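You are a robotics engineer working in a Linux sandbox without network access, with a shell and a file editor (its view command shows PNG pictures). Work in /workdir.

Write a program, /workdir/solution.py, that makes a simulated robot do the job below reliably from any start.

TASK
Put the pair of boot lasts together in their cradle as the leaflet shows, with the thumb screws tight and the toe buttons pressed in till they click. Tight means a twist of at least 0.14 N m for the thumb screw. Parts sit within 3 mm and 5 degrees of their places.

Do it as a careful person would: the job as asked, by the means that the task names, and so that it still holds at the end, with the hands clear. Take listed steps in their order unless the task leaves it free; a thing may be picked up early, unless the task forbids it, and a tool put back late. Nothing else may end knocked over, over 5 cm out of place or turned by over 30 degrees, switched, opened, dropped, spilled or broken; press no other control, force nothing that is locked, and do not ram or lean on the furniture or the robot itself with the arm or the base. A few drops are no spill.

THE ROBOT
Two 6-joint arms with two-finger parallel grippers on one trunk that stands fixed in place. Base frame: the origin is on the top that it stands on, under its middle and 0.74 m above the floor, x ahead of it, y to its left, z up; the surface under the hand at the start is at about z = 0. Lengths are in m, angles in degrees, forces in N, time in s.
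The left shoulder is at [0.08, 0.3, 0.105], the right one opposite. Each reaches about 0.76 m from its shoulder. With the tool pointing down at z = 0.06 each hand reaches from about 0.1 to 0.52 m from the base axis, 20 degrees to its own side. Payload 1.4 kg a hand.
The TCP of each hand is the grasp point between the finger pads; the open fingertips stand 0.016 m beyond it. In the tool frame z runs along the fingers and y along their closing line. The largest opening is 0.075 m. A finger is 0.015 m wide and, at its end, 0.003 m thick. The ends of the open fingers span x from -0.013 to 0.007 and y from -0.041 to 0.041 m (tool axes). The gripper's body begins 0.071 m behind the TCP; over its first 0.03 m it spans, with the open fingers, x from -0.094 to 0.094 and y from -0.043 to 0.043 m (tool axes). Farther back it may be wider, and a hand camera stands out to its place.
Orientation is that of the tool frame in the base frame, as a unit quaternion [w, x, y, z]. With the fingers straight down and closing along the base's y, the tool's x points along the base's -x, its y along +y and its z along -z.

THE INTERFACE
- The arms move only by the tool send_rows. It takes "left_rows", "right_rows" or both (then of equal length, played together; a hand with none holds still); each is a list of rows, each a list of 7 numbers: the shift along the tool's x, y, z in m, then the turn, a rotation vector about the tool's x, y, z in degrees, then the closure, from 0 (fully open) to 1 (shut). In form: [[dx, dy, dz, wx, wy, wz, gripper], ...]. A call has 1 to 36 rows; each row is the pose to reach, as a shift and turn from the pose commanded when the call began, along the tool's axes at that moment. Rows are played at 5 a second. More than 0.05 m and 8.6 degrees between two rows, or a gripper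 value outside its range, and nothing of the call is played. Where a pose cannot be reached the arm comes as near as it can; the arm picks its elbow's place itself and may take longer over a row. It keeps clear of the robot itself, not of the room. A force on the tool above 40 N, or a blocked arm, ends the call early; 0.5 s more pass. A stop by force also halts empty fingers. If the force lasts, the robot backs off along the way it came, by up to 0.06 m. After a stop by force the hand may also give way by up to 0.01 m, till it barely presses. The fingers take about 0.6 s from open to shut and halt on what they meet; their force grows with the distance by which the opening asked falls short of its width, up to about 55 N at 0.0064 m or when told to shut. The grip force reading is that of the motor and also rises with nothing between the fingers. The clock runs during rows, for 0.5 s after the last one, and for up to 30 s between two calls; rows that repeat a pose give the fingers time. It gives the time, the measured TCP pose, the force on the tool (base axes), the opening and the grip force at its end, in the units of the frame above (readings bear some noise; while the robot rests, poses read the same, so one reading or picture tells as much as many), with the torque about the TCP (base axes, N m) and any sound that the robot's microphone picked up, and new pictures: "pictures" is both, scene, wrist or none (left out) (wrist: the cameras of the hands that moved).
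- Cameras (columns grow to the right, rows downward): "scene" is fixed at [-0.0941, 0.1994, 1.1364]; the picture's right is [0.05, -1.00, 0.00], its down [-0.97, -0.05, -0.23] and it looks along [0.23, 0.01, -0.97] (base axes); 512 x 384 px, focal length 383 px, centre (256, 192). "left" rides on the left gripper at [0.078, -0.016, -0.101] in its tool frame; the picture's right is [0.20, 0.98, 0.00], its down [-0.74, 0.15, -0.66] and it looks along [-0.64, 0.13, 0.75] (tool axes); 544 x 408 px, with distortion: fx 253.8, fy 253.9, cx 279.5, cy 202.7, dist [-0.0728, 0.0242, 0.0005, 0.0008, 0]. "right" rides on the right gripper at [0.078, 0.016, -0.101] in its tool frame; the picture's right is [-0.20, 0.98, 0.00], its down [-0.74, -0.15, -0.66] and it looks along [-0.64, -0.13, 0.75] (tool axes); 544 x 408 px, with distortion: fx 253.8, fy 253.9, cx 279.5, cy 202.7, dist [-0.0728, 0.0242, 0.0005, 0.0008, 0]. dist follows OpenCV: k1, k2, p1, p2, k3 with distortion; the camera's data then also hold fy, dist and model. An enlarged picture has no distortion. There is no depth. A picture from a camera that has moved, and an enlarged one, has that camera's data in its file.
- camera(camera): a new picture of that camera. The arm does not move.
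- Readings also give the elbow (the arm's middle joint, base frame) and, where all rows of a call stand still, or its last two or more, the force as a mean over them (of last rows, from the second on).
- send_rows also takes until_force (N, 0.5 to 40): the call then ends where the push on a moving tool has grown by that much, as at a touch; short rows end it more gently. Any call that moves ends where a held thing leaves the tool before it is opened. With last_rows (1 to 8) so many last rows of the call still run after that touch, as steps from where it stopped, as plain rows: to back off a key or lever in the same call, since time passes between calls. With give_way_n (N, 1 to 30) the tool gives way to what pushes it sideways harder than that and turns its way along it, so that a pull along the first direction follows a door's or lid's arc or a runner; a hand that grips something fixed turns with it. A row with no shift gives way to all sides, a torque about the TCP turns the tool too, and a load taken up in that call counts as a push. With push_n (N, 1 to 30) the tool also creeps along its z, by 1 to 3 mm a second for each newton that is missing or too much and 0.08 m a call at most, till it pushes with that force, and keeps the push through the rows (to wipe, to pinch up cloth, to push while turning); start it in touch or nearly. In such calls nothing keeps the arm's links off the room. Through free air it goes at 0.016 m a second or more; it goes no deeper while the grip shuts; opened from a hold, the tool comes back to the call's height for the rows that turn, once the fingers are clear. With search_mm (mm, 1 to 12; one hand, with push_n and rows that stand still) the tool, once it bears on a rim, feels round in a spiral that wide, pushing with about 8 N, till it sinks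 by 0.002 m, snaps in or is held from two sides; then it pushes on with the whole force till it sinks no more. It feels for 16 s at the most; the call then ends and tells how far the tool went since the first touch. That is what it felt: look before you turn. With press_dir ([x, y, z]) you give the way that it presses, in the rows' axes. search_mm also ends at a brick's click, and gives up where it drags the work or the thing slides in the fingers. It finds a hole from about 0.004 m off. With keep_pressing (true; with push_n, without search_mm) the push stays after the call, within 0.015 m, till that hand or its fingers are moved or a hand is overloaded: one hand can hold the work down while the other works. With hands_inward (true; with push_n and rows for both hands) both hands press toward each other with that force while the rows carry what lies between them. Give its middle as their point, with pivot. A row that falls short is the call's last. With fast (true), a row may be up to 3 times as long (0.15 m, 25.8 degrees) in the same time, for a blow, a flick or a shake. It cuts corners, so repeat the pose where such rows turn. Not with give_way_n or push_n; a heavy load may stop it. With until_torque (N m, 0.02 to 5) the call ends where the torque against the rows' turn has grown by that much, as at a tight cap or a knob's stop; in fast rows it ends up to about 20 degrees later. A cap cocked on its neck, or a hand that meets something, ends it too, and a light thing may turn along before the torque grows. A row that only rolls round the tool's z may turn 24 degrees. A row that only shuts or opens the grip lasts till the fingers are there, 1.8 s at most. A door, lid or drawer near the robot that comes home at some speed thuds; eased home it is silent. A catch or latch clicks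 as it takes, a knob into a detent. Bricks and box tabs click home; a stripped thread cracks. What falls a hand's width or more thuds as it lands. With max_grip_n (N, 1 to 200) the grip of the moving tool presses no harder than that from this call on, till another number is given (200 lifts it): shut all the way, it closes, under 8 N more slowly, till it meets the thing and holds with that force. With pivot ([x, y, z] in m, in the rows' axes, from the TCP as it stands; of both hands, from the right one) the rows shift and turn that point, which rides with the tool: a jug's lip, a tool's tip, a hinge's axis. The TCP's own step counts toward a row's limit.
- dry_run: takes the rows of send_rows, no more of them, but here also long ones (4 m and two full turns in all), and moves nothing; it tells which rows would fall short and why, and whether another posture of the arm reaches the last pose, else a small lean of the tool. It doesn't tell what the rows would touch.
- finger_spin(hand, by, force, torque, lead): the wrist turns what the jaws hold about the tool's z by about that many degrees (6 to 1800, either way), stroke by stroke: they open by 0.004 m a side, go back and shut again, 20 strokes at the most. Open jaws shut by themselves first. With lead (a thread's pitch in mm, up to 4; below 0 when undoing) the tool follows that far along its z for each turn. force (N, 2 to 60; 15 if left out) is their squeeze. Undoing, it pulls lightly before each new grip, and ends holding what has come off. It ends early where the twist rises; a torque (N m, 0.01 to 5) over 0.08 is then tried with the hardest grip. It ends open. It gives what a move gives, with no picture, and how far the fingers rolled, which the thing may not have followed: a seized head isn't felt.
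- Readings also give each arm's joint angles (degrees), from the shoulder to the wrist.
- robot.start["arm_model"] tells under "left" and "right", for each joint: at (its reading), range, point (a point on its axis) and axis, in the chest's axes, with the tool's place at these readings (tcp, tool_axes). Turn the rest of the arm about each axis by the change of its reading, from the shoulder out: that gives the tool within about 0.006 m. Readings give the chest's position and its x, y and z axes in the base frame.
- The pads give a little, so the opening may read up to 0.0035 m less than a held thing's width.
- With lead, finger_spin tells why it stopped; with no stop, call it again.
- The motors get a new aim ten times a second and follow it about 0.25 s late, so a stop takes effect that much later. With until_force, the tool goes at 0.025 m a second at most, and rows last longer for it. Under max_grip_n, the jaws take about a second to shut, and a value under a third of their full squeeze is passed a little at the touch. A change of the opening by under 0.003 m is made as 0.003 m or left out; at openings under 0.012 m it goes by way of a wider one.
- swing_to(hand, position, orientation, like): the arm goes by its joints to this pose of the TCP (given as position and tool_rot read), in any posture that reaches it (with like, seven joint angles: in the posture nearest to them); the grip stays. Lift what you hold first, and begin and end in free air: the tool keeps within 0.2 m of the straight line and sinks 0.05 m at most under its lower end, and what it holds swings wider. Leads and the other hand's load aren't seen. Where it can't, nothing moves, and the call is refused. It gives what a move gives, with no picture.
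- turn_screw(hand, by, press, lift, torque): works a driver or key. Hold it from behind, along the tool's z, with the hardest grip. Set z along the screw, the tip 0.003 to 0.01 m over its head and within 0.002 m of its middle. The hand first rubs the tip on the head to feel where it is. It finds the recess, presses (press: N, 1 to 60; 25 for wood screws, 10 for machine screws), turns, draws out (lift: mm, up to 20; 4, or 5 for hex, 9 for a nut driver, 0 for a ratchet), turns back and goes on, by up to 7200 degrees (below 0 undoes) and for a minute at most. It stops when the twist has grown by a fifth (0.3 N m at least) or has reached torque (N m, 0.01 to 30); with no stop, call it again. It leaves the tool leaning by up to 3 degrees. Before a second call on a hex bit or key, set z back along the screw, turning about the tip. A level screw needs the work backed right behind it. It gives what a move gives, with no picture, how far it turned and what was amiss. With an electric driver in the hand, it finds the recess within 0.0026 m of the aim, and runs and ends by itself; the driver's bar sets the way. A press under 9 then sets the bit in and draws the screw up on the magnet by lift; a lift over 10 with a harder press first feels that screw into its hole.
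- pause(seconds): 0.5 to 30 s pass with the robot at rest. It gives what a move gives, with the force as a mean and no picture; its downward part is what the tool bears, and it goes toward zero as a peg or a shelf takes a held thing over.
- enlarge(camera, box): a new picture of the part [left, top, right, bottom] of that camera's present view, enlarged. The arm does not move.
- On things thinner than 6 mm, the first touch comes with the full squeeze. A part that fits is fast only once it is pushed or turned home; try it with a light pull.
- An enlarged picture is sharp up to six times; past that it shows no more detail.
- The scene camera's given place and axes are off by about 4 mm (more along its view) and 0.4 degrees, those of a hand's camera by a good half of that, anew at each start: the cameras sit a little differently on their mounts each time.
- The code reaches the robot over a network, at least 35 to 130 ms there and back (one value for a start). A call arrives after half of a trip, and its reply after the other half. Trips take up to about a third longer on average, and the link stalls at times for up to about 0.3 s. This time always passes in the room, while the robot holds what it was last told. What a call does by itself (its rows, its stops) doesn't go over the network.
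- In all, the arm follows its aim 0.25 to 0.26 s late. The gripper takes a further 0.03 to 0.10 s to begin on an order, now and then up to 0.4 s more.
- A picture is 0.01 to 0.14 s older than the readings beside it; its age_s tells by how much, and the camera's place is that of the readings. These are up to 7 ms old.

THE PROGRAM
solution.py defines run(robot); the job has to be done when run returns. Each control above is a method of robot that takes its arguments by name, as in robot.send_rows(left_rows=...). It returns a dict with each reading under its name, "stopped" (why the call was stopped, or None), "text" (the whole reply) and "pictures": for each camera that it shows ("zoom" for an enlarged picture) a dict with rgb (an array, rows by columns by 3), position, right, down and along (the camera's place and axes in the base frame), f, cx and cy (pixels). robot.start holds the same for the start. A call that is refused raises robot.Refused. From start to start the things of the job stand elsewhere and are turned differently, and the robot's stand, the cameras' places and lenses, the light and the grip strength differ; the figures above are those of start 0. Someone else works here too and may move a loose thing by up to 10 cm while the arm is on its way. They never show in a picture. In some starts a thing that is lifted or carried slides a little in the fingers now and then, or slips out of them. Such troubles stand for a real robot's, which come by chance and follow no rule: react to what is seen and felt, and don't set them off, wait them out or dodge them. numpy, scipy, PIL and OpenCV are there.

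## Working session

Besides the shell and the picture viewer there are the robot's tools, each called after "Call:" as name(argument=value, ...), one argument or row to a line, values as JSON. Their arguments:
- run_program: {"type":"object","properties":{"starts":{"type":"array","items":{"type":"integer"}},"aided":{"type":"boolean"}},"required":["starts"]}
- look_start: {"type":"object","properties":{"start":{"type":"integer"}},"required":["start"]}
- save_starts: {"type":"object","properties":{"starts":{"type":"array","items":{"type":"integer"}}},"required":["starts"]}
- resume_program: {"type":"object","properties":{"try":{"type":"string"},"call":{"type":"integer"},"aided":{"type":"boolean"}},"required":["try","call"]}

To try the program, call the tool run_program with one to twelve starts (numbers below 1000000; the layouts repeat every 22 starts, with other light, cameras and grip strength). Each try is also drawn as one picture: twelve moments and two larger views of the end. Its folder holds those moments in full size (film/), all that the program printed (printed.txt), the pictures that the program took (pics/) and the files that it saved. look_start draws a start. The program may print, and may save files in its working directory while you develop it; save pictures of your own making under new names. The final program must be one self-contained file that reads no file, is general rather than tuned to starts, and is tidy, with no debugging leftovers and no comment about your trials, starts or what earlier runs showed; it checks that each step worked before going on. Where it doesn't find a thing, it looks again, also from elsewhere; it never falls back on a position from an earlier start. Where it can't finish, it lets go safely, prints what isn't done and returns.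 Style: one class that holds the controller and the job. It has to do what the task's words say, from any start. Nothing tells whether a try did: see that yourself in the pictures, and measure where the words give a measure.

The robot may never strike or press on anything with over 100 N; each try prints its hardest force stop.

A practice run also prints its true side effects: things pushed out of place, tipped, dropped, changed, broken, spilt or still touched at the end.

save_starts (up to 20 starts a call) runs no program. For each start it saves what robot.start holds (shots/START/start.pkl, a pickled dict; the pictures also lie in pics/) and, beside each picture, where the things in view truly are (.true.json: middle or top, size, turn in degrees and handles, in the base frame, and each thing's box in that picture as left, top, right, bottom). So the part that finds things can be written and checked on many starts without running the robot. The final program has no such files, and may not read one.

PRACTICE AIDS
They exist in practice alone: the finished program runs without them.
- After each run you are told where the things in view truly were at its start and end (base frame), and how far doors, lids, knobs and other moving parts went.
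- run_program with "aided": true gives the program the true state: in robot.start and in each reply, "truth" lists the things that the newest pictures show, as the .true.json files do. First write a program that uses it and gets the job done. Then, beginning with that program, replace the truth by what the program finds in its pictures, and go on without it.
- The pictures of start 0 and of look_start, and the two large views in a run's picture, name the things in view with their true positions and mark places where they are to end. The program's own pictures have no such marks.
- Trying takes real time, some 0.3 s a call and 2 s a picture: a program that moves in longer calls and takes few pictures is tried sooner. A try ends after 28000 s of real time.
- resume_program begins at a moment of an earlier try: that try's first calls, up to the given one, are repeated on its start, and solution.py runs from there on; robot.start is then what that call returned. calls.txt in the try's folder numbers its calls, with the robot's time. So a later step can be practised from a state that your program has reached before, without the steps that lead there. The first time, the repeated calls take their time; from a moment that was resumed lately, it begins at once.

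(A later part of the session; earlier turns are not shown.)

```bash
cd /workdir/dev; cat rec.py x8.py mk.sh l.sh c.py tr.py v.py ed.py; cat lib.py
```

```text
import pickle, time
np.set_printoptions(precision=3,suppress=True,linewidth=170)
class Rec:
    "logs all calls"
    def __init__(s,robot):
        s.r=robot;s.start=robot.start;s.Refused=robot.Refused;s.log=[];s.tag='';s.truth={};s.lines=[];s.base=0;s.limit=1500;s.time=0;s.add('start',{},robot.start)
    def add(s,n,kw,r):
        for th in r.get('truth') or []:
            key=[k for k,t in s.truth.items() if t['name']==th['name'] and (np.linalg.norm(np.subtract(t['centre'],th['centre']))<.01 or th['name'] not in('thumb screw','steel thimble','leaflet','black tread block'))]
            s.truth[key[0] if key else len(s.truth)]=th
        e=dict(r);e['call']=n;e['kw']=kw;e['tag']=s.tag;e.pop('arm_model',None)
        e['pictures']={k:{**p,'rgb':cv2.imencode('.png',p['rgb'])[1]} for k,p in (r.get('pictures') or {}).items()}
        s.log.append(e);s.time=r.get('time',s.time)
    def dry_run(s,**kw):
        r=s.r.dry_run(**kw);s.log.append({'call':'dry_run','kw':{},'pictures':{},'text':r['text']});return r
    def __getattr__(s,n):
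        def f(**kw):
            if s.time>s.limit:raise SystemExit('time limit')
            r=getattr(s.r,n)(**kw);s.add(n,kw,r)
            if (r.get('stopped') or 'out of reach' in r['text']) and 'until_torque' not in kw:s.stops=s.__dict__.get('stops',0)+1;s.stops<6 and print('STOP',len(s.log)-1,s.tag,r.get('stopped'),[l[:150] for l in r['text'].split('\n') if 'reach' in l][:1])
            return r
        return f
    def save(s): pickle.dump((s.log,list(s.truth.values())),open('log.pkl','wb'));open('lines.txt','w').write('\n'.join(s.lines)+'\n')
def run(robot):
    R=Rec(robot)
    try: go(R)
    except SystemExit as e:print(e)
    finally: R.save()
def fmt(a):
    if isinstance(a,np.ndarray):return '['+' '.join('%.1f'%x if abs(a).max()>1.5 else '%.2f'%x if abs(a).max()>.03 else '%.4f'%x for x in a.ravel())+']'
    if isinstance(a,(float,np.floating)):return '%.3g'%a
    if isinstance(a,(tuple,list)):return '('+' '.join(map(fmt,a))+')'
    return str(a)
def attach(J,R,quiet=()):
    def log(*a):
        line='%d %s'%(len(R.log)-1+R.base,' '.join(map(fmt,a)));R.lines.append(line)
    J.log=log;J.robot=R
    def absorb(view,thing,fit):
        R.log[-1].setdefault('fits',[]).append((thing.name,project(view,apply(fit.place,fit.points)).astype(np.float16),fit.matched.astype(np.float16)))
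        LastAssembler.absorb(J,view,thing,fit)
    J.absorb=absorb
def snap(J,R,name):
    lg=J.__dict__.pop('log',None);ab=J.__dict__.pop('absorb');J.robot=None;v,u=J.views,J.unmapped;J.views=J.unmapped=[]
    pickle.dump({k:v for k,v in J.__dict__.items() if not callable(v)},open('J_%d.pkl'%(len(R.log)-1+R.base),'wb'));J.robot=R;J.log=lg;J.absorb=ab;J.views,J.unmapped=v,u;lg('snap',name,'t',round(R.time))
def restore(R,path):
    J=LastAssembler(R);fresh=J.parts;J.__dict__.update(pickle.load(open(path,'rb')));R.base=int(path.split('_')[-1][:-4]);J.views=[];J.unmapped=[]
    for p,f in zip(J.parts,fresh):p.shape,p.holds=f.shape,f.holds;p.__dict__.setdefault('last_seen',None)
    for a in J.arms:a.__dict__.setdefault('barred',[])
    attach(J,R);return J
def go(R):
    J=LastAssembler(R);attach(J,R)
    complete=J.complete
    def c(p):complete(p);snap(J,R,p.name)
    J.complete=c
    J.work()
#!/bin/bash
cd /workdir; cat src/[a-w]_*.py dev/rec.py dev/$1 > solution.py; python3 -m py_compile solution.py
#!/bin/bash
# l.sh run [from [to]] : condensed log
awk -v a=${2:-0} -v b=${3:-99999} '$1+0>=a && $1+0<=b' /workdir/runs/$1/lines.txt | grep -v ' ~ ' | grep -v 'None 0$' | grep -Ev "${X:-^$}" | cut -c1-${W:-120}
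import pickle,sys,numpy as np
np.set_printoptions(precision=1,suppress=True,linewidth=170)
L,T=pickle.load(open(f'/workdir/runs/{sys.argv[1]}/log.pkl','rb'))
lines=open(f'/workdir/runs/{sys.argv[1]}/lines.txt').read().split('\n')
a,b=int(sys.argv[2]),int(sys.argv[3]);base=int(sys.argv[4]) if len(sys.argv)>4 else 0
for i in range(a,b+1):
    e=L[i-base];kw=e['kw'];s=''
    if e['call'] in('send_rows','swing_to','finger_spin'):
        h=kw.get('hand') or ('left' if 'left_rows' in kw else 'right');rows=kw.get(h+'_rows',[[0]*7])
        s='%s n%d d%s q%s p%s F%s o%.1f %s %s'%(h[0],len(rows),np.array(rows[-1][:3])*1000,np.delete(e[h+'_joint angles'],2),np.array(e[h+'_position'])*1000,np.round(e[h+'_wrist_force']).astype(int),e[h+'_opening']*1000,(e['stopped'] or '')[:70],' '.join(l.partition('can: ')[2][:90] for l in e['text'].split('\n') if 'out of reach' in l)+e.get('heard',''))
    elif e['call']=='dry_run':s=e['text'][:130].replace('\n',' ')
    if e['call'] not in('camera','enlarge'):print(i,e['call'][:5],s)
    for l in lines:
        if l.startswith('%d '%i) and ' ~ ' not in l and not l.endswith('None 0'):print('   >',l[:140])
"tr.py run from to regex : truth changes"
import pickle,sys,re
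L,T=pickle.load(open(f'/workdir/runs/{sys.argv[1]}/log.pkl','rb'))
base=int(sys.argv[5]) if len(sys.argv)>5 else 0
seen=set()
for i in range(int(sys.argv[2]),min(int(sys.argv[3])+1,len(L)+base)):
    out=[]
    for t in L[i-base].get('truth') or []:
        k=(t['name'],tuple(t['centre']),t.get('tilt'),t['yaw'])
        if re.search(sys.argv[4],t['name']) and k not in seen:seen.add(k);out.append('%s %s y%d t%d'%(''.join(w[0] for w in t['name'].split()),[round(c*1000) for c in t['centre']],t['yaw'],t.get('tilt',0)))
    if out:print(i,L[i-base]['call'][:6],'; '.join(out))
"v.py run calls : list calls, montage of their pictures"
from lib import *
L,T=load(sys.argv[1]);ims=[];lab=[];base=int(open(glob.glob(f'/workdir/runs/{sys.argv[1]}*/lines.txt')[0]).readline().split()[0]) if os.environ.get('B') is None else 0
base=int(os.environ.get('B',0))
for i in eval(sys.argv[2]):
    e=L[i-base]
    for p in e['pictures'].values():ims.append(overlay(e,p));lab.append(str(i))
    if 'left_opening' in e and not os.environ.get('Q'):
        h='right' if 'right_rows' in e['kw'] or e['kw'].get('hand')=='right' else 'left';r=e['kw'].get(h+'_rows',[])
        print(i,e['call'][:5],h[0],len(r),'t%.0f'%e['time'],(np.array(e[h+'_position'])*1000).round(1),'F',np.round(e[h+'_wrist_force']),'o%.1f g%.0f'%(e[h+'_opening']*1000,e[h+'_grip_force']),(e['stopped'] or '')[:60],e.get('sound',''))
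if os.path.exists('/workdir/tmp/m.png'):os.remove('/workdir/tmp/m.png')
if ims:montage(ims,'/workdir/tmp/m.png',int(sys.argv[3]) if len(sys.argv)>3 else 4,float(sys.argv[4]) if len(sys.argv)>4 else .62,lab)
def edit(p,*pairs):
    p='/workdir/src/'+p if '/' not in p else p
    s=open(p).read()
    for a,b in pairs:
        assert s.count(a)==1,(p,s.count(a),a)
        s=s.replace(a,b)
    open(p,'w').write(s)
def between(p,a,b,new):
    p='/workdir/src/'+p if '/' not in p else p
    s=open(p).read();i=s.index(a);j=s.index(b,i) if b else len(s);open(p,'w').write(s[:i]+new+s[j:])
def append(p,new):
    open('/workdir/src/'+p,'a').write(new)
import glob,sys,pickle,time,os
sys.path.insert(0,'/workdir')
from tools_montage import montage
_src=''.join(open(f).read() for f in sorted(glob.glob('/workdir/src/[a-w]_*.py')))
open('/workdir/tmp/all_src.py','w').write(_src)
exec(compile(_src,'/workdir/tmp/all_src.py','exec'))
np.set_printoptions(precision=3,suppress=True,linewidth=170)
class Fake:
    def __init__(s,st): s.start=st
def show(view,fits,sc=1.5,gamma=.8):
    im=cv2.resize((255*(view.rgb[...,::-1]/255.)**gamma).astype(np.uint8),None,fx=sc,fy=sc,interpolation=cv2.INTER_CUBIC)
    for f in fits:
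        if f is None:continue
        U=(project(view,apply(f.place,f.points))+.5)*sc-.5
        for u,m in zip(U,f.matched):
            if abs(u).max()<3000:cv2.circle(im,tuple(np.round(u*16).astype(int).tolist()),12,(0,255,255) if m>.4 else (0,0,255),-1,cv2.LINE_AA,4)
        cv2.putText(im,'%.2f'%f.share,tuple(np.median(U,0).astype(int).tolist()),0,.5,(255,0,255),2)
    return im
KINDS={'forepart':'fore','heel part':'heel','instep block':'instep'}
def truth_pose(J,th):
    "-> thing,pose for green parts"
    n=th['name'].split(' ',1)
    if n[-1] not in KINDS:return None,None
    t=[p for p in J.parts if p.name==n[0]+' '+KINDS[n[1]]][0];P=t.shape.points;c=(P.min(0)+P.max(0))/2
    return t,shift(*th['centre'])@turn(Z,th['yaw'])@shift(*-c)
def load(run):
    L,T=pickle.load(open(glob.glob(f'/workdir/runs/{run}*/log.pkl')[0] if '_' not in run else f'/workdir/runs/{run}/log.pkl','rb'))
    for e in L:
        for p in e['pictures'].values():p['rgb']=cv2.imdecode(p['rgb'],-1)
    return L,T
def report(J,T):
    out=['cradle %s sd %s wall %.3f'%(np.round(J.cradle.pose[:3,3]*1000),np.sqrt(np.diag(J.doubt)[J.cradle.slot[:2]]).round(4)*1000,J.wall)]
    for th in T:
        t,P=truth_pose(J,th)
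        if t:out.append(t.name[0]+t.kind[0]+(' MISSING' if t.pose is None else ' %s %.1f'%(np.round((J.world_pose(t)[:3,3]-P[:3,3])*1000).astype(int),rotation_vector(inverse(P)@J.world_pose(t))[2]/DEGREE)))
    for p in J.parts[6:]:
        if p.pose is None:out.append(p.name+' MISSING');continue
        W=J.world_pose(p);z=np.array(PROFILES[p.kind])[:,1];c=apply(W,np.array([[0,0,(z.min()+z.max())/2*MM]]))[0]
        th=min([t for t in T if p.kind in t['name']] or T,key=lambda t:norm(t['centre']-c))
        out.append('%s%s %s tilt %d/%d'%(p.name[0],p.kind[0],np.round((c-th['centre'])*1000).astype(int),np.arccos(W[2,2].clip(-1,1))/DEGREE,th.get('tilt',0)))
    return '; '.join(out)
def mapimg(J,sc=4):
    h=np.logical_and.accumulate(~J.clear).sum(0);im=cv2.applyColorMap((h*50).astype(np.uint8),cv2.COLORMAP_JET)
    c=J.clutter_points();c=c[(c[:,2]>.06)&(c[:,0]<J.far+.25)]
    if len(c):im[footprint(c)]=200
    im=cv2.resize(im,None,fx=sc,fy=sc,interpolation=0)
    for t in J.known():
        for u in ((apply(J.world_pose(t),t.shape.points)[:,:2]-CELLS[0,0,:2])/CELL*sc+sc/2).astype(int).tolist():cv2.circle(im,u[::-1],0,(60,90,140) if t.kind=='cradle' else (0,255,0) if t.kind in BLOCKS else (255,255,255),-1)
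    return np.ascontiguousarray(im[::-1,::-1])
class Replay:
    "feeds logged pictures; a zoom is the logged one if it covers the box's middle, else an upscaled crop"
    def __init__(s,L): s.L=L;s.start=L[0];s.i=0
    def camera(s,camera): return s.L[s.i]
    def enlarge(s,camera,box):
        c=np.add(box[:2],box[2:])/2
        for e in s.L[s.i+1:]:
            if e['call']!='enlarge':break
            b=e['kw']['box']
            if norm(np.add(b[:2],b[2:])/2-c)<.15*(b[2]-b[0]):return e
        p=dict(s.L[s.i]['pictures'][camera]);v=make_view(p);x0,y0,x1,y1=box;k=544/(x1-x0)
        p.pop('dist',0);p['rgb']=cv2.resize(v.rgb[y0:y1,x0:x1],(544,int(round((y1-y0)*k))),interpolation=cv2.INTER_CUBIC);p['f']*=k;p['cx']=(p['cx']-x0)*k;p['cy']=(p['cy']-y0)*k
        return {'pictures':{'zoom':p}}
def replay(L,hook=None,log=None,end=None,prep=None):
    R=Replay(L);J=LastAssembler(R)
    if log:J.log=log
    if prep:prep(J)
    for i,e in enumerate(L[1:end],1):
        R.i=i
        if 'left_opening' in e:J.note(e)
        elif e['call']=='camera':
            v=J.observe({'scene':J.scene,'left':J.arms[0],'right':J.arms[1]}[e['kw']['camera']]);v.i=i
            if hook:hook(J,v,e)
    return J
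def loadJ(path):
    J=LastAssembler(Fake(pickle.load(open('/workdir/shots/0/start.pkl','rb'))));fresh=J.parts;J.__dict__.update(pickle.load(open('/workdir/runs/'+path,'rb')))
    for p,f in zip(J.parts,fresh):p.shape,p.holds=f.shape,f.holds;p.__dict__.setdefault('last_seen',None)
    for a in J.arms:a.__dict__.setdefault('barred',[])
    return J
def angs(T):return 'tilt %d roll %d'%(np.degrees(np.arctan2(T[2,0],-T[2,2])),np.degrees(np.arcsin(T[2,1])))
def why(J,p,n=6,tools=None,rise=LIFT,arms=None):
    h=p.holds[int(os.environ.get('H',0))];room=J.room((arms or J.arms)[0],without=p,parked=True)
    if tools is None:tools=(spins_of(p,p.pose[None],15)[0][:,None]@h.grasps).reshape(-1,4,4)
    tools=tools[tools[:,2,2]<-.2]
    for arm in arms or J.arms:
        room=J.room(arm,without=p,parked=True);sp=hand_spheres(arm.side,h.opening*MM);needed=.5*MM+.035*np.r_[norm(sp[:,:3]-[0,0,.012]),[.3]*9,-1/70]
        q=np.stack([J.postures(arm,t) for t in (tools,J.leaned(arm,tools@shift(0,0,-h.back*MM)),J.leaned(arm,shift(0,0,rise*MM)@tools))],1);s=J.within_limits(arm,q)
        ok=np.flatnonzero(s.min(1)>-8)
        if not len(ok):print(arm.name,'unreachable');continue
        g=J.gaps(arm,q[ok].reshape(-1,6),room,sp).reshape(len(ok),3,-1)-needed
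        for j in np.argsort(-np.minimum(g.min((1,2))*1000,(s[ok].min(1)-3)))[:n]:
            k,i=np.unravel_index(g[j].argmin(),g[j].shape);c=J.arm_spheres(arm,q[ok[j],k],sp)[0][min(i,len(sp)+8)]
            print(arm.name[0],angs(tools[ok[j]]),q[ok[j],0].round(),'spare',s[ok[j]].round(),'slack %.1f'%(g[j].min()*1000),'way',k,(sp[i]*1000).round() if i<len(sp) else 'link%d'%(i-len(sp)),'at',(c*1000).round(),'vs',(room.tree.data[room.tree.query(c)[1]]*1000).round())
def overlay(e,p):
    if not e.get('fits') or os.environ.get('N'):return p['rgb'][...,::-1].copy()
    im=make_view(p).rgb[...,::-1].copy()
    for n,U,M in e['fits']:
        for u,m in zip(U.astype(float),M):
            if abs(u).max()<3000:cv2.circle(im,tuple(np.round(u*16).astype(int).tolist()),14,(0,255,255) if m>.4 else (255,0,255),-1,cv2.LINE_AA,4)
    return im
```

```bash
cd /workdir/dev; for r in 027_start0 027_start17; do echo $r; X='stroke|aim|barred|stage' W=130 ./l.sh $r | head -90; done
```

```text
027_start0
8 instep ((r 0.43))
9 right button [0.30 0.34 0.01] 0.74 3
10 left screw [0.45 0.22 0.01] 0.67 2
13 fore ((r 0.83) (l 0.55))
14 left thimble [0.30 0.25 0.04] 0.71 1
17 fore ((l 0.89) (r 0.45))
19 left button [0.28 -0.13 0.01] 0.68 2
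20 right thimble [0.13 -0.08 0.04] 0.6 1
23 heel ((l 0.91) (r 0.64))
23 instep ((l 0.21))
26 heel ((r 0.86) (r 0.86) (l 0.61) (l 0.49))
26 instep ((l 0.21))
27 right screw [0.23 0.66 0.01] 0.8 1
30 instep ((r 0.92) (l 0.58))
48 instep ((l 0.95) (r 0.55))
48 move left screw (left 5.7 False 34 0)
60 closed left screw 0.0206 [0.0009 0.0003 0.0004 -0.0018 -0.0026 0.0001]
63 in hand [1.8 -0.0 0.0 0.9 2.3 -0.0]
74 move left thimble (left 1.8 False 33 0)
85 closed left thimble 0.019 [0.0000 0.0003 -0.0001 0.0035 0.0023 -0.0022]
88 in hand [-0.15 -0.09 -0.49 0.99 -0.06 -0.13]
99 move right button (left 7 False 24 0)
111 closed right button 0.0126 [-0.0007 0.0001 -0.0005 -0.0032 0.0017 -0.0043]
114 in hand [-0.88 0.01 -1.03 -0.04 -0.52 -0.25]
125 move left fore (left 1.5 True 42 0)
133 closed left fore 0.0253 [0.0005 -0.0004 0.0005 -0.0013 -0.0012 -0.0052]
135 in hand [-0.87 -0.34 0.81 -0.16 0.23 -0.15]
153 seated? left fore [0.53 0.95 0.12 0.54 -0.08 -0.07]
153 snap left fore t 226
153 DONE left fore
153 move right fore (left 0.3 True 42 0)
160 closed right fore 0.0253 [0.0005 -0.0002 -0.0000 -0.0040 0.0039 0.0073]
162 in hand [0.45 -0.18 -0.05 -0.23 0.22 0.42]
178 seated? right fore [-4.6 -0.8 0.1 -0.3 0.1 0.1]
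180 seated? right fore [-4.3 -0.7 0.1 -0.0 0.1 -0.0]
180 move right fore (left 0.3 True 42 0)
188 closed right fore 0.0253 [-0.0004 0.0016 0.0004 0.0045 0.0039 0.0020]
190 in hand [-0.23 0.93 0.22 0.16 0.36 0.54]
205 seated? right fore [0.10 0.39 0.17 0.18 -0.04 -0.11]
205 snap right fore t 277
205 DONE right fore
205 move left heel (left 2.5 True 75 0)
213 closed left heel 0.0583 [-0.0012 0.0008 0.0002 -0.0012 0.0060 0.0034]
215 in hand [-1.04 -0.06 0.22 -0.28 0.39 0.03]
235 seated? left heel [-0.79 0.94 -0.47 0.16 -0.11 -0.28]
235 snap left heel t 314
235 DONE left heel
235 move right heel (left 2.4 True 75 0)
243 closed right heel 0.0585 [0.0003 0.0001 0.0006 -0.0003 -0.0005 0.0006]
245 in hand [0.32 -0.10 1.38 -0.11 0.01 0.42]
280 seated? right heel [0.47 -0.08 -0.13 0.01 -0.01 0.02]
280 snap right heel t 363
280 DONE right heel
289 move left instep (right 4.6 False 72 0)
299 closed left instep 0.0525 [0.0010 0.0005 0.0008 0.0036 -0.0033 0.0054]
301 in hand [1.7 1.1 0.4 0.3 -0.1 0.3]
312 move left instep (left 0.7 True 72 0)
322 closed left instep 0.0544 [0.0018 -0.0002 -0.0006 -0.0014 -0.0054 0.0024]
324 in hand [1.44 -0.21 -0.68 -0.45 0.19 -0.04]
346 seated? left instep [2.6 0.3 0.7 1.0 -3.0 0.0]
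348 seated? left instep [3.1 0.2 1.4 1.8 -0.3 -0.3]
348 move left instep (left 0.6 True 72 0)
355 closed left instep 0.0546 [0.0005 -0.0002 0.0002 0.0003 -0.0035 -0.0021]
357 in hand [-0.6 -0.1 -1.0 -0.8 1.9 -0.2]
379 seated? left instep [0.7 0.2 1.6 -0.1 0.6 -0.2]
379 snap left instep t 490
379 DONE left instep
379 move right instep (left 4.1 True 72 0)
387 closed right instep 0.0524 [0.0003 -0.0001 0.0014 -0.0000 -0.0000 -0.0006]
389 in hand [2.1 -3.3 -1.2 -4.5 -0.3 -0.6]
413 seated? right instep [1.4 3.4 3.3 3.4 0.2 -1.5]
415 seated? right instep [2.9 2.3 3.0 2.8 0.4 -2.1]
415 move right instep (left 0.6 True 72 0)
422 closed right instep 0.0558 [0.0003 0.0003 0.0011 0.0034 0.0050 0.0023]
424 in hand [-1.7 0.4 0.6 -0.5 1.5 0.2]
445 seated? right instep [1.9 0.4 1.3 0.8 -1.0 -0.5]
445 snap right instep t 560
445 DONE right instep
445 move left screw (left 1.4 True 34 0)
455 closed left screw 0.0204 [-0.0001 -0.0006 0.0003 0.0011 0.0028 0.0032]
458 in hand [-0.35 0.12 -0.12 -1.07 1.04 0.18]
461 slipped left screw [0.24 0.49 0.06]
465 left screw [0.24 0.48 0.01] 0.47 2
482 left screw [0.24 0.49 0.01] 0.8 2
494 move left screw None
506 move left screw None
518 move left screw None
518 snap left screw t 689
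518 FAILED left screw
518 move right screw (left 7.8 False 27.5 0)
027_start17
8 heel ((r 0.87) (l 0.67) (l 0.46) (r 0.44))
9 right button [0.13 0.15 0.01] 0.61 2
10 left screw [0.05 -0.11 0.01] 0.73 2
12 left thimble [0.15 0.19 0.04] 0.65 1
18 fore ((l 0.79) (r 0.43) (r 0.43))
22 left button [0.52 -0.24 0.01] 0.61 1
24 right thimble [0.10 0.08 0.04] 0.63 1
27 fore ((r 0.73) (r 0.73) (l 0.47))
27 instep ((l 0.41))
28 right screw [0.22 0.45 0.01] 0.57 1
31 heel ((l 0.84) (r 0.57))
31 instep ((l 0.41))
34 instep ((l 0.21))
34 instep ((r 0.73) (l 0.44))
37 instep ((l 0.2))
101 move left fore (left 0.9 True 42 0)
109 closed left fore 0.0253 [0.0004 -0.0004 -0.0013 -0.0035 0.0005 -0.0076]
111 in hand [0.63 0.13 -0.35 0.32 -0.03 -0.20]
114 instep ((r 0.43) (l 0.28) (l 0.22) (l 0.21))
118 instep ((r 0.44) (l 0.29) (l 0.21))
122 instep ((r 0.43) (l 0.28) (l 0.2))
131 seated? left fore [0.09 1.07 0.29 0.50 -0.25 0.03]
131 snap left fore t 207
131 DONE left fore
131 move right fore (left 1.6 True 42 0)
138 closed right fore 0.0253 [0.0007 0.0013 0.0000 0.0008 0.0049 0.0049]
140 in hand [1.08 1.23 0.67 0.27 0.11 0.98]
160 seated? right fore [0.85 0.63 0.40 0.25 -0.30 -0.48]
160 snap right fore t 248
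160 DONE right fore
162 move left heel (right 3 True 75 0)
172 closed left heel 0.0583 [-0.0013 -0.0022 0.0003 -0.0058 0.0043 0.0013]
174 in hand [-1.46 0.11 0.50 -0.01 0.58 -0.04]
195 seated? left heel [-0.25 -1.03 -0.02 0.05 -0.08 -0.00]
195 snap left heel t 300
195 DONE left heel
197 move right heel (left 2.4 True 75 0)
205 closed right heel 0.0587 [-0.0006 0.0003 0.0024 0.0027 0.0043 0.0011]
207 in hand [0.3 -0.1 2.3 0.2 0.1 -0.0]
210 instep ((l 0.3) (r 0.29) (r 0.26) (r 0.24) (l 0.23) (l 0.23) (l 0.21))
227 seated? right heel [-1.7 0.1 0.2 0.1 -0.0 -0.3]
227 snap right heel t 347
227 DONE right heel
298 instep ((r 0.86) (l 0.61))
303 instep ((r 0.86) (l 0.54))
315 instep ((l 0.88) (l 0.72) (r 0.52) (r 0.49))
317 move left instep (right 1.2 True 72 0)
325 closed left instep 0.0562 [-0.0005 -0.0003 0.0006 -0.0023 -0.0024 -0.0016]
327 in hand [-0.14 -0.05 1.47 0.11 0.36 -0.20]
350 seated? left instep [1.9 -0.6 1.3 -0.5 -1.0 0.1]
350 snap left instep t 610
350 DONE left instep
352 move right instep (left 0.9 True 72 0)
362 closed right instep 0.0526 [0.0000 -0.0009 -0.0046 -0.0031 -0.0008 -0.0023]
364 in hand [1.3 -0.2 -4.2 0.0 0.0 -0.3]
384 seated? right instep [2.0 0.5 1.3 0.9 -2.1 -0.4]
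384 snap right instep t 654
384 DONE right instep
386 move left screw (right 1.7 True 34 0)
398 closed left screw 0.0203 [0.0006 -0.0003 0.0014 0.0031 -0.0054 0.0011]
401 in hand [0.14 0.22 1.40 0.05 -0.22 0.06]
422 seated? left screw [-0.1 0.4 4.3 0.3 -0.0 0.1]
422 over left screw right 14
520 proud left screw [0.15 -0.20 -0.11]
520 snap left screw t 908
520 DONE left screw
522 move right screw (left 8.5 False 14 0)
533 closed right screw 0.0042 [0.0010 0.0003 -0.0002 0.0029 -0.0025 0.0015]
536 in hand [1.47 -0.89 -0.72 -0.75 -1.21 0.08]
547 move right screw (left 1.3 True 34 0)
557 closed right screw 0.0201 [-0.0001 0.0004 0.0007 0.0000 -0.0001 0.0012]
560 in hand [-0.47 0.23 0.46 0.04 0.00 0.07]
580 left thimble [0.15 0.19 0.04] 0.74 1
581 seated? right screw [-1.0 -0.1 4.2 0.2 0.1 -0.0]
581 over right screw left 23
649 proud right screw [0.5 -0.5 2.1]
649 over right screw left 23
```

View /workdir/start0/pics/000_scene.png

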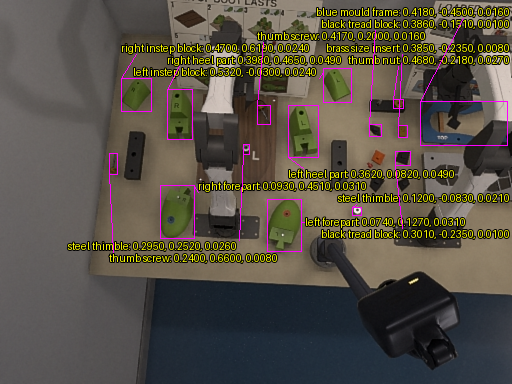

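```bash
cd /workdir/dev; W=130 ./l.sh 027_start0 160 445 | grep -E 'stage|aim|seated|in hand|move'; python3 tr.py 027_start0 160 445 'instep|right fore'
```

```text
162 in hand [0.45 -0.18 -0.05 -0.23 0.22 0.42]
165 aim right fore True 4.1 (cc rh lf ri)
169 aim right fore True 2.9 (cc rh lf rf ri)
171 aim right fore True 1.7 (cc rh lf rf ri)
173 stage (-1.5 0 3) [-4.4 -0.1 3.2 -0.0 0.7 0.3]
174 stage (1.5 0 -2) [-4.9 -0.1 2.5 0.0 1.3 -0.0]
178 seated? right fore [-4.6 -0.8 0.1 -0.3 0.1 0.1]
180 seated? right fore [-4.3 -0.7 0.1 -0.0 0.1 -0.0]
180 move right fore (left 0.3 True 42 0)
190 in hand [-0.23 0.93 0.22 0.16 0.36 0.54]
193 aim right fore True 19.1 (cc rh lf rf ri)
196 aim right fore True 1 (cc rh lf rf ri)
198 aim right fore True 0.9 (cc rh lf rf ri)
200 stage (-1.5 0 3) [-3.0 -0.5 3.8 -0.0 0.3 -0.1]
201 stage (1.5 0 -2) [0.35 0.05 0.18 0.01 0.12 0.01]
205 seated? right fore [0.10 0.39 0.17 0.18 -0.04 -0.11]
205 move left heel (left 2.5 True 75 0)
215 in hand [-1.04 -0.06 0.22 -0.28 0.39 0.03]
218 aim left heel True 11.8 (cc lh rh rf li)
222 aim left heel True 3.1 (cc lh rh rf li)
225 aim left heel True 0.7 (cc lh rh rf li)
228 stage (-2.5 0 42) [-2.0 0.6 43.9 0.1 -0.2 -0.1]
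229 stage (-0.5 0 28) [-0.3 0.2 28.5 0.1 0.3 -0.0]
230 stage (0 0 11) [-0.3 0.5 11.1 0.1 0.4 0.0]
231 stage (0 0 -2) [-1.03 0.47 0.22 0.08 0.31 0.05]
235 seated? left heel [-0.79 0.94 -0.47 0.16 -0.11 -0.28]
235 move right heel (left 2.4 True 75 0)
245 in hand [0.32 -0.10 1.38 -0.11 0.01 0.42]
248 aim right heel True 12.6 (cc lh rh ri)
252 aim right heel True 1.2 (cc lh rh ri)
256 aim right heel True 1.9 (cc lh rh ri)
261 stage (-2.5 0 42) [-2.4 0.4 45.2 0.0 -0.1 -0.3]
262 stage (-0.5 0 28) [-5.0 -1.0 35.3 -0.3 1.4 0.3]
264 aim right heel True 11.1 (cc lh rh ri)
268 aim right heel True 1.9 (cc lh rh ri)
273 stage (-2.5 0 42) [-1.3 0.3 41.4 0.1 -0.4 -0.1]
274 stage (-0.5 0 28) [0.4 -0.1 27.8 -0.0 -0.3 0.0]
275 stage (0 0 11) [0.7 0.3 10.3 0.1 -0.0 -0.0]
276 stage (0 0 -2) [-0.43 -0.14 0.43 -0.10 0.36 0.01]
280 seated? right heel [0.47 -0.08 -0.13 0.01 -0.01 0.02]
289 move left instep (right 4.6 False 72 0)
301 in hand [1.7 1.1 0.4 0.3 -0.1 0.3]
312 move left instep (left 0.7 True 72 0)
324 in hand [1.44 -0.21 -0.68 -0.45 0.19 -0.04]
327 aim left instep True 23.3 (cc rh lf rf ri)
331 aim left instep True 4.3 (cc lh rh lf rf li ri)
335 aim left instep True 1.8 (cc lh rh lf rf li ri)
339 aim left instep True 0.7 (cc lh rh lf rf li ri)
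340 stage (-1 0 13) [-1.6 -0.5 12.8 -0.2 0.2 -0.4]
341 stage (-0.5 0 5) [0.5 0.4 4.5 0.1 -0.1 -0.1]
342 stage (0 0 -2) [0.13 -0.22 -0.73 0.05 0.02 -0.03]
346 seated? left instep [2.6 0.3 0.7 1.0 -3.0 0.0]
348 seated? left instep [3.1 0.2 1.4 1.8 -0.3 -0.3]
348 move left instep (left 0.6 True 72 0)
357 in hand [-0.6 -0.1 -1.0 -0.8 1.9 -0.2]
360 aim left instep True 24.4 (cc rh lf rf li ri)
364 aim left instep True 4.1 (cc lh rh lf rf li ri)
368 aim left instep True 3 (cc lh rh lf rf li ri)
372 aim left instep True 0.2 (cc lh rh lf rf li ri)
373 stage (-1 0 13) [-1.3 -0.2 12.8 -0.1 -0.2 0.1]
374 stage (-0.5 0 5) [0.1 -0.3 5.2 0.0 0.0 -0.0]
375 stage (0 0 -2) [0.07 -0.53 -0.92 -0.05 0.12 -0.03]
379 seated? left instep [0.7 0.2 1.6 -0.1 0.6 -0.2]
379 move right instep (left 4.1 True 72 0)
389 in hand [2.1 -3.3 -1.2 -4.5 -0.3 -0.6]
392 aim right instep True 26.4 (cc lh rh rf li ri)
396 aim right instep True 3.5 (cc lh rh rf li ri)
399 aim right instep True 0.8 (cc lh rh rf li ri)
403 aim right instep True 0.9 (cc lh rh rf li ri)
407 stage (-1 0 13) [0.8 -0.2 13.3 -0.0 -0.5 0.2]
408 stage (-0.5 0 5) [0.8 -0.1 5.0 -0.0 -0.3 -0.0]
409 stage (0 0 -2) [0.55 -0.18 0.07 -0.01 -0.19 -0.02]
413 seated? right instep [1.4 3.4 3.3 3.4 0.2 -1.5]
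415 seated? right instep [2.9 2.3 3.0 2.8 0.4 -2.1]
415 move right instep (left 0.6 True 72 0)
424 in hand [-1.7 0.4 0.6 -0.5 1.5 0.2]
427 aim right instep True 24.9 (cc lh rf li ri)
431 aim right instep True 3.4 (cc lh rf li ri)
433 aim right instep True 1 (cc lh rf li ri)
437 aim right instep True 1 (cc lh rf li ri)
439 stage (-1 0 13) [0.2 0.1 13.0 0.1 -0.3 0.2]
440 stage (-0.5 0 5) [0.0 -0.2 5.0 -0.0 -0.2 -0.2]
441 stage (0 0 -2) [0.44 0.14 -0.17 0.02 -0.14 0.08]
445 seated? right instep [1.9 0.4 1.3 0.8 -1.0 -0.5]
445 move left screw (left 1.4 True 34 0)
160 send_r lib [532, -30, 24] y-150 t0; rf [93, 451, 31] y162 t0; rib [470, 619, 24] y145 t0
161 send_r rf [94, 448, 36] y162 t3
164 send_r rf [275, 338, 44] y-180 t1
166 send_r rf [281, 337, 40] y180 t3
167 send_r rf [281, 338, 41] y-180 t4
168 send_r rf [281, 337, 41] y180 t4
172 send_r rf [281, 338, 42] y-180 t4
173 send_r rf [283, 338, 38] y-180 t2
176 send_r rf [282, 339, 36] y180 t0
188 send_r rf [282, 338, 36] y-180 t0
189 send_r rf [287, 339, 75] y-180 t1
192 send_r rf [281, 338, 78] y180 t0
194 send_r rf [281, 337, 46] y-180 t0
195 send_r rf [279, 337, 46] y-180 t0
197 send_r rf [279, 338, 46] y180 t0
200 send_r rf [280, 338, 40] y180 t0
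201 send_r rf [277, 338, 36] y180 t0
202 send_r rf [277, 338, 36] y-180 t0
260 send_r rf [277, 337, 36] y180 t0
262 send_r rf [277, 337, 36] y-180 t0
300 send_r lib [529, -32, 63] y-150 t1
303 send_r lib [389, 65, 65] y-180 t2
305 send_r lib [393, 63, 30] y180 t1
306 send_r lib [393, 63, 24] y-180 t1
308 send_r lib [393, 63, 24] y-180 t0
322 send_r lib [393, 64, 24] y180 t0
323 send_r lib [391, 65, 65] y180 t1
326 send_r lib [325, 220, 132] y179 t1
328 send_r lib [337, 220, 96] y-179 t1
329 send_r lib [335, 220, 96] y-179 t0
330 send_r lib [335, 219, 97] y-179 t0
332 send_r lib [340, 220, 95] y-179 t0
333 send_r lib [339, 219, 94] y-179 t0
334 send_r lib [340, 220, 95] y-179 t1
336 send_r lib [339, 218, 95] y-180 t0
338 send_r lib [339, 219, 95] y-179 t0
340 send_r lib [342, 219, 92] y-180 t1
341 send_r lib [340, 219, 84] y-180 t0
342 send_r lib [340, 220, 79] y-180 t0
355 send_r lib [340, 219, 79] y-180 t0
356 send_r lib [340, 219, 123] y-180 t1
359 send_r lib [328, 218, 136] y-180 t0
361 send_r lib [334, 221, 95] y-180 t0
362 send_r lib [334, 220, 97] y-180 t0
363 send_r lib [335, 218, 97] y-180 t1
365 send_r lib [340, 221, 95] y-180 t0
366 send_r lib [339, 219, 95] y-180 t0
367 send_r lib [341, 220, 95] y-180 t1
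369 send_r lib [337, 218, 94] y-180 t0
371 send_r lib [338, 219, 95] y-180 t0
373 send_r lib [342, 219, 93] y-180 t0
374 send_r lib [340, 219, 85] y-180 t0
387 send_r rib [471, 621, 25] y145 t2
388 send_r rib [470, 619, 61] y144 t8
391 send_r rib [328, 340, 138] y-180 t0
393 send_r rib [337, 337, 95] y180 t1
394 send_r rib [334, 338, 95] y-180 t0
395 send_r rib [336, 339, 96] y180 t0
397 send_r rib [340, 339, 95] y-179 t0
398 send_r rib [339, 339, 93] y-180 t0
400 send_r rib [340, 340, 95] y-179 t1
401 send_r rib [339, 339, 93] y180 t0
402 send_r rib [340, 340, 94] y-179 t0
404 send_r rib [340, 339, 94] y-180 t0
405 send_r rib [340, 340, 94] y-179 t1
407 send_r rib [340, 339, 92] y-180 t0
408 send_r rib [340, 339, 84] y-180 t0
409 send_r rib [340, 339, 79] y-180 t0
423 send_r rib [339, 339, 122] y-180 t0
426 send_r rib [328, 340, 136] y-179 t0
428 send_r rib [335, 340, 95] y-180 t0
430 send_r rib [336, 339, 97] y-180 t0
432 send_r rib [340, 339, 94] y-179 t0
435 send_r rib [340, 339, 96] y-179 t0
436 send_r rib [340, 339, 93] y-179 t0
439 send_r rib [340, 339, 92] y-179 t0
441 send_r rib [340, 339, 79] y-179 t0
```

```bash
cd /workdir/dev; python3 c.py 027_start0 409 415; Q=1 python3 v.py 027_start0 '[346,413,415,445]' 2 1.3
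```

```text
409 send_ l n5 d[ 1.5 -0.8  8.5] q[ -3.5  11.8 100.5  62.6  96.3  -2.4] p[358.8 338.7  84. ] F[ 1 -1  2] o51.3  
   > 409 stage (0 0 -2) [0.55 -0.18 0.07 -0.01 -0.19 -0.02]
410 send_ l n2 d[-0.2  0.9 -4.1] q[ -3.6  11.7 100.5  62.6  96.3  -2.4] p[358.8 339.   84.2] F[ 1  0 -1] o51.3  
411 send_ l n3 d[0. 0. 0.] q[ -3.6  11.7 100.5  62.6  96.3  -2.4] p[358.8 339.1  84.2] F[ 0  0 -1] o72.2  
412 send_ l n7 d[  2.2  -1.  -58.4] q[-2.3  9.3 90.5 74.9 96.7 -1.3] p[352.  332.1 141. ] F[0 0 0] o72.2  
   > 413 seated? right instep [1.4 3.4 3.3 3.4 0.2 -1.5]
414 send_ l n6 d[ -4.7   5.8 -44.9] q[-2.3  6.1 83.3 80.  97.1 -1.2] p[352.2 333.  187.2] F[2 0 0] o72.2  
   > 415 seated? right instep [2.9 2.3 3.0 2.8 0.4 -2.1]
   > 415 move right instep (left 0.6 True 72 0)
```

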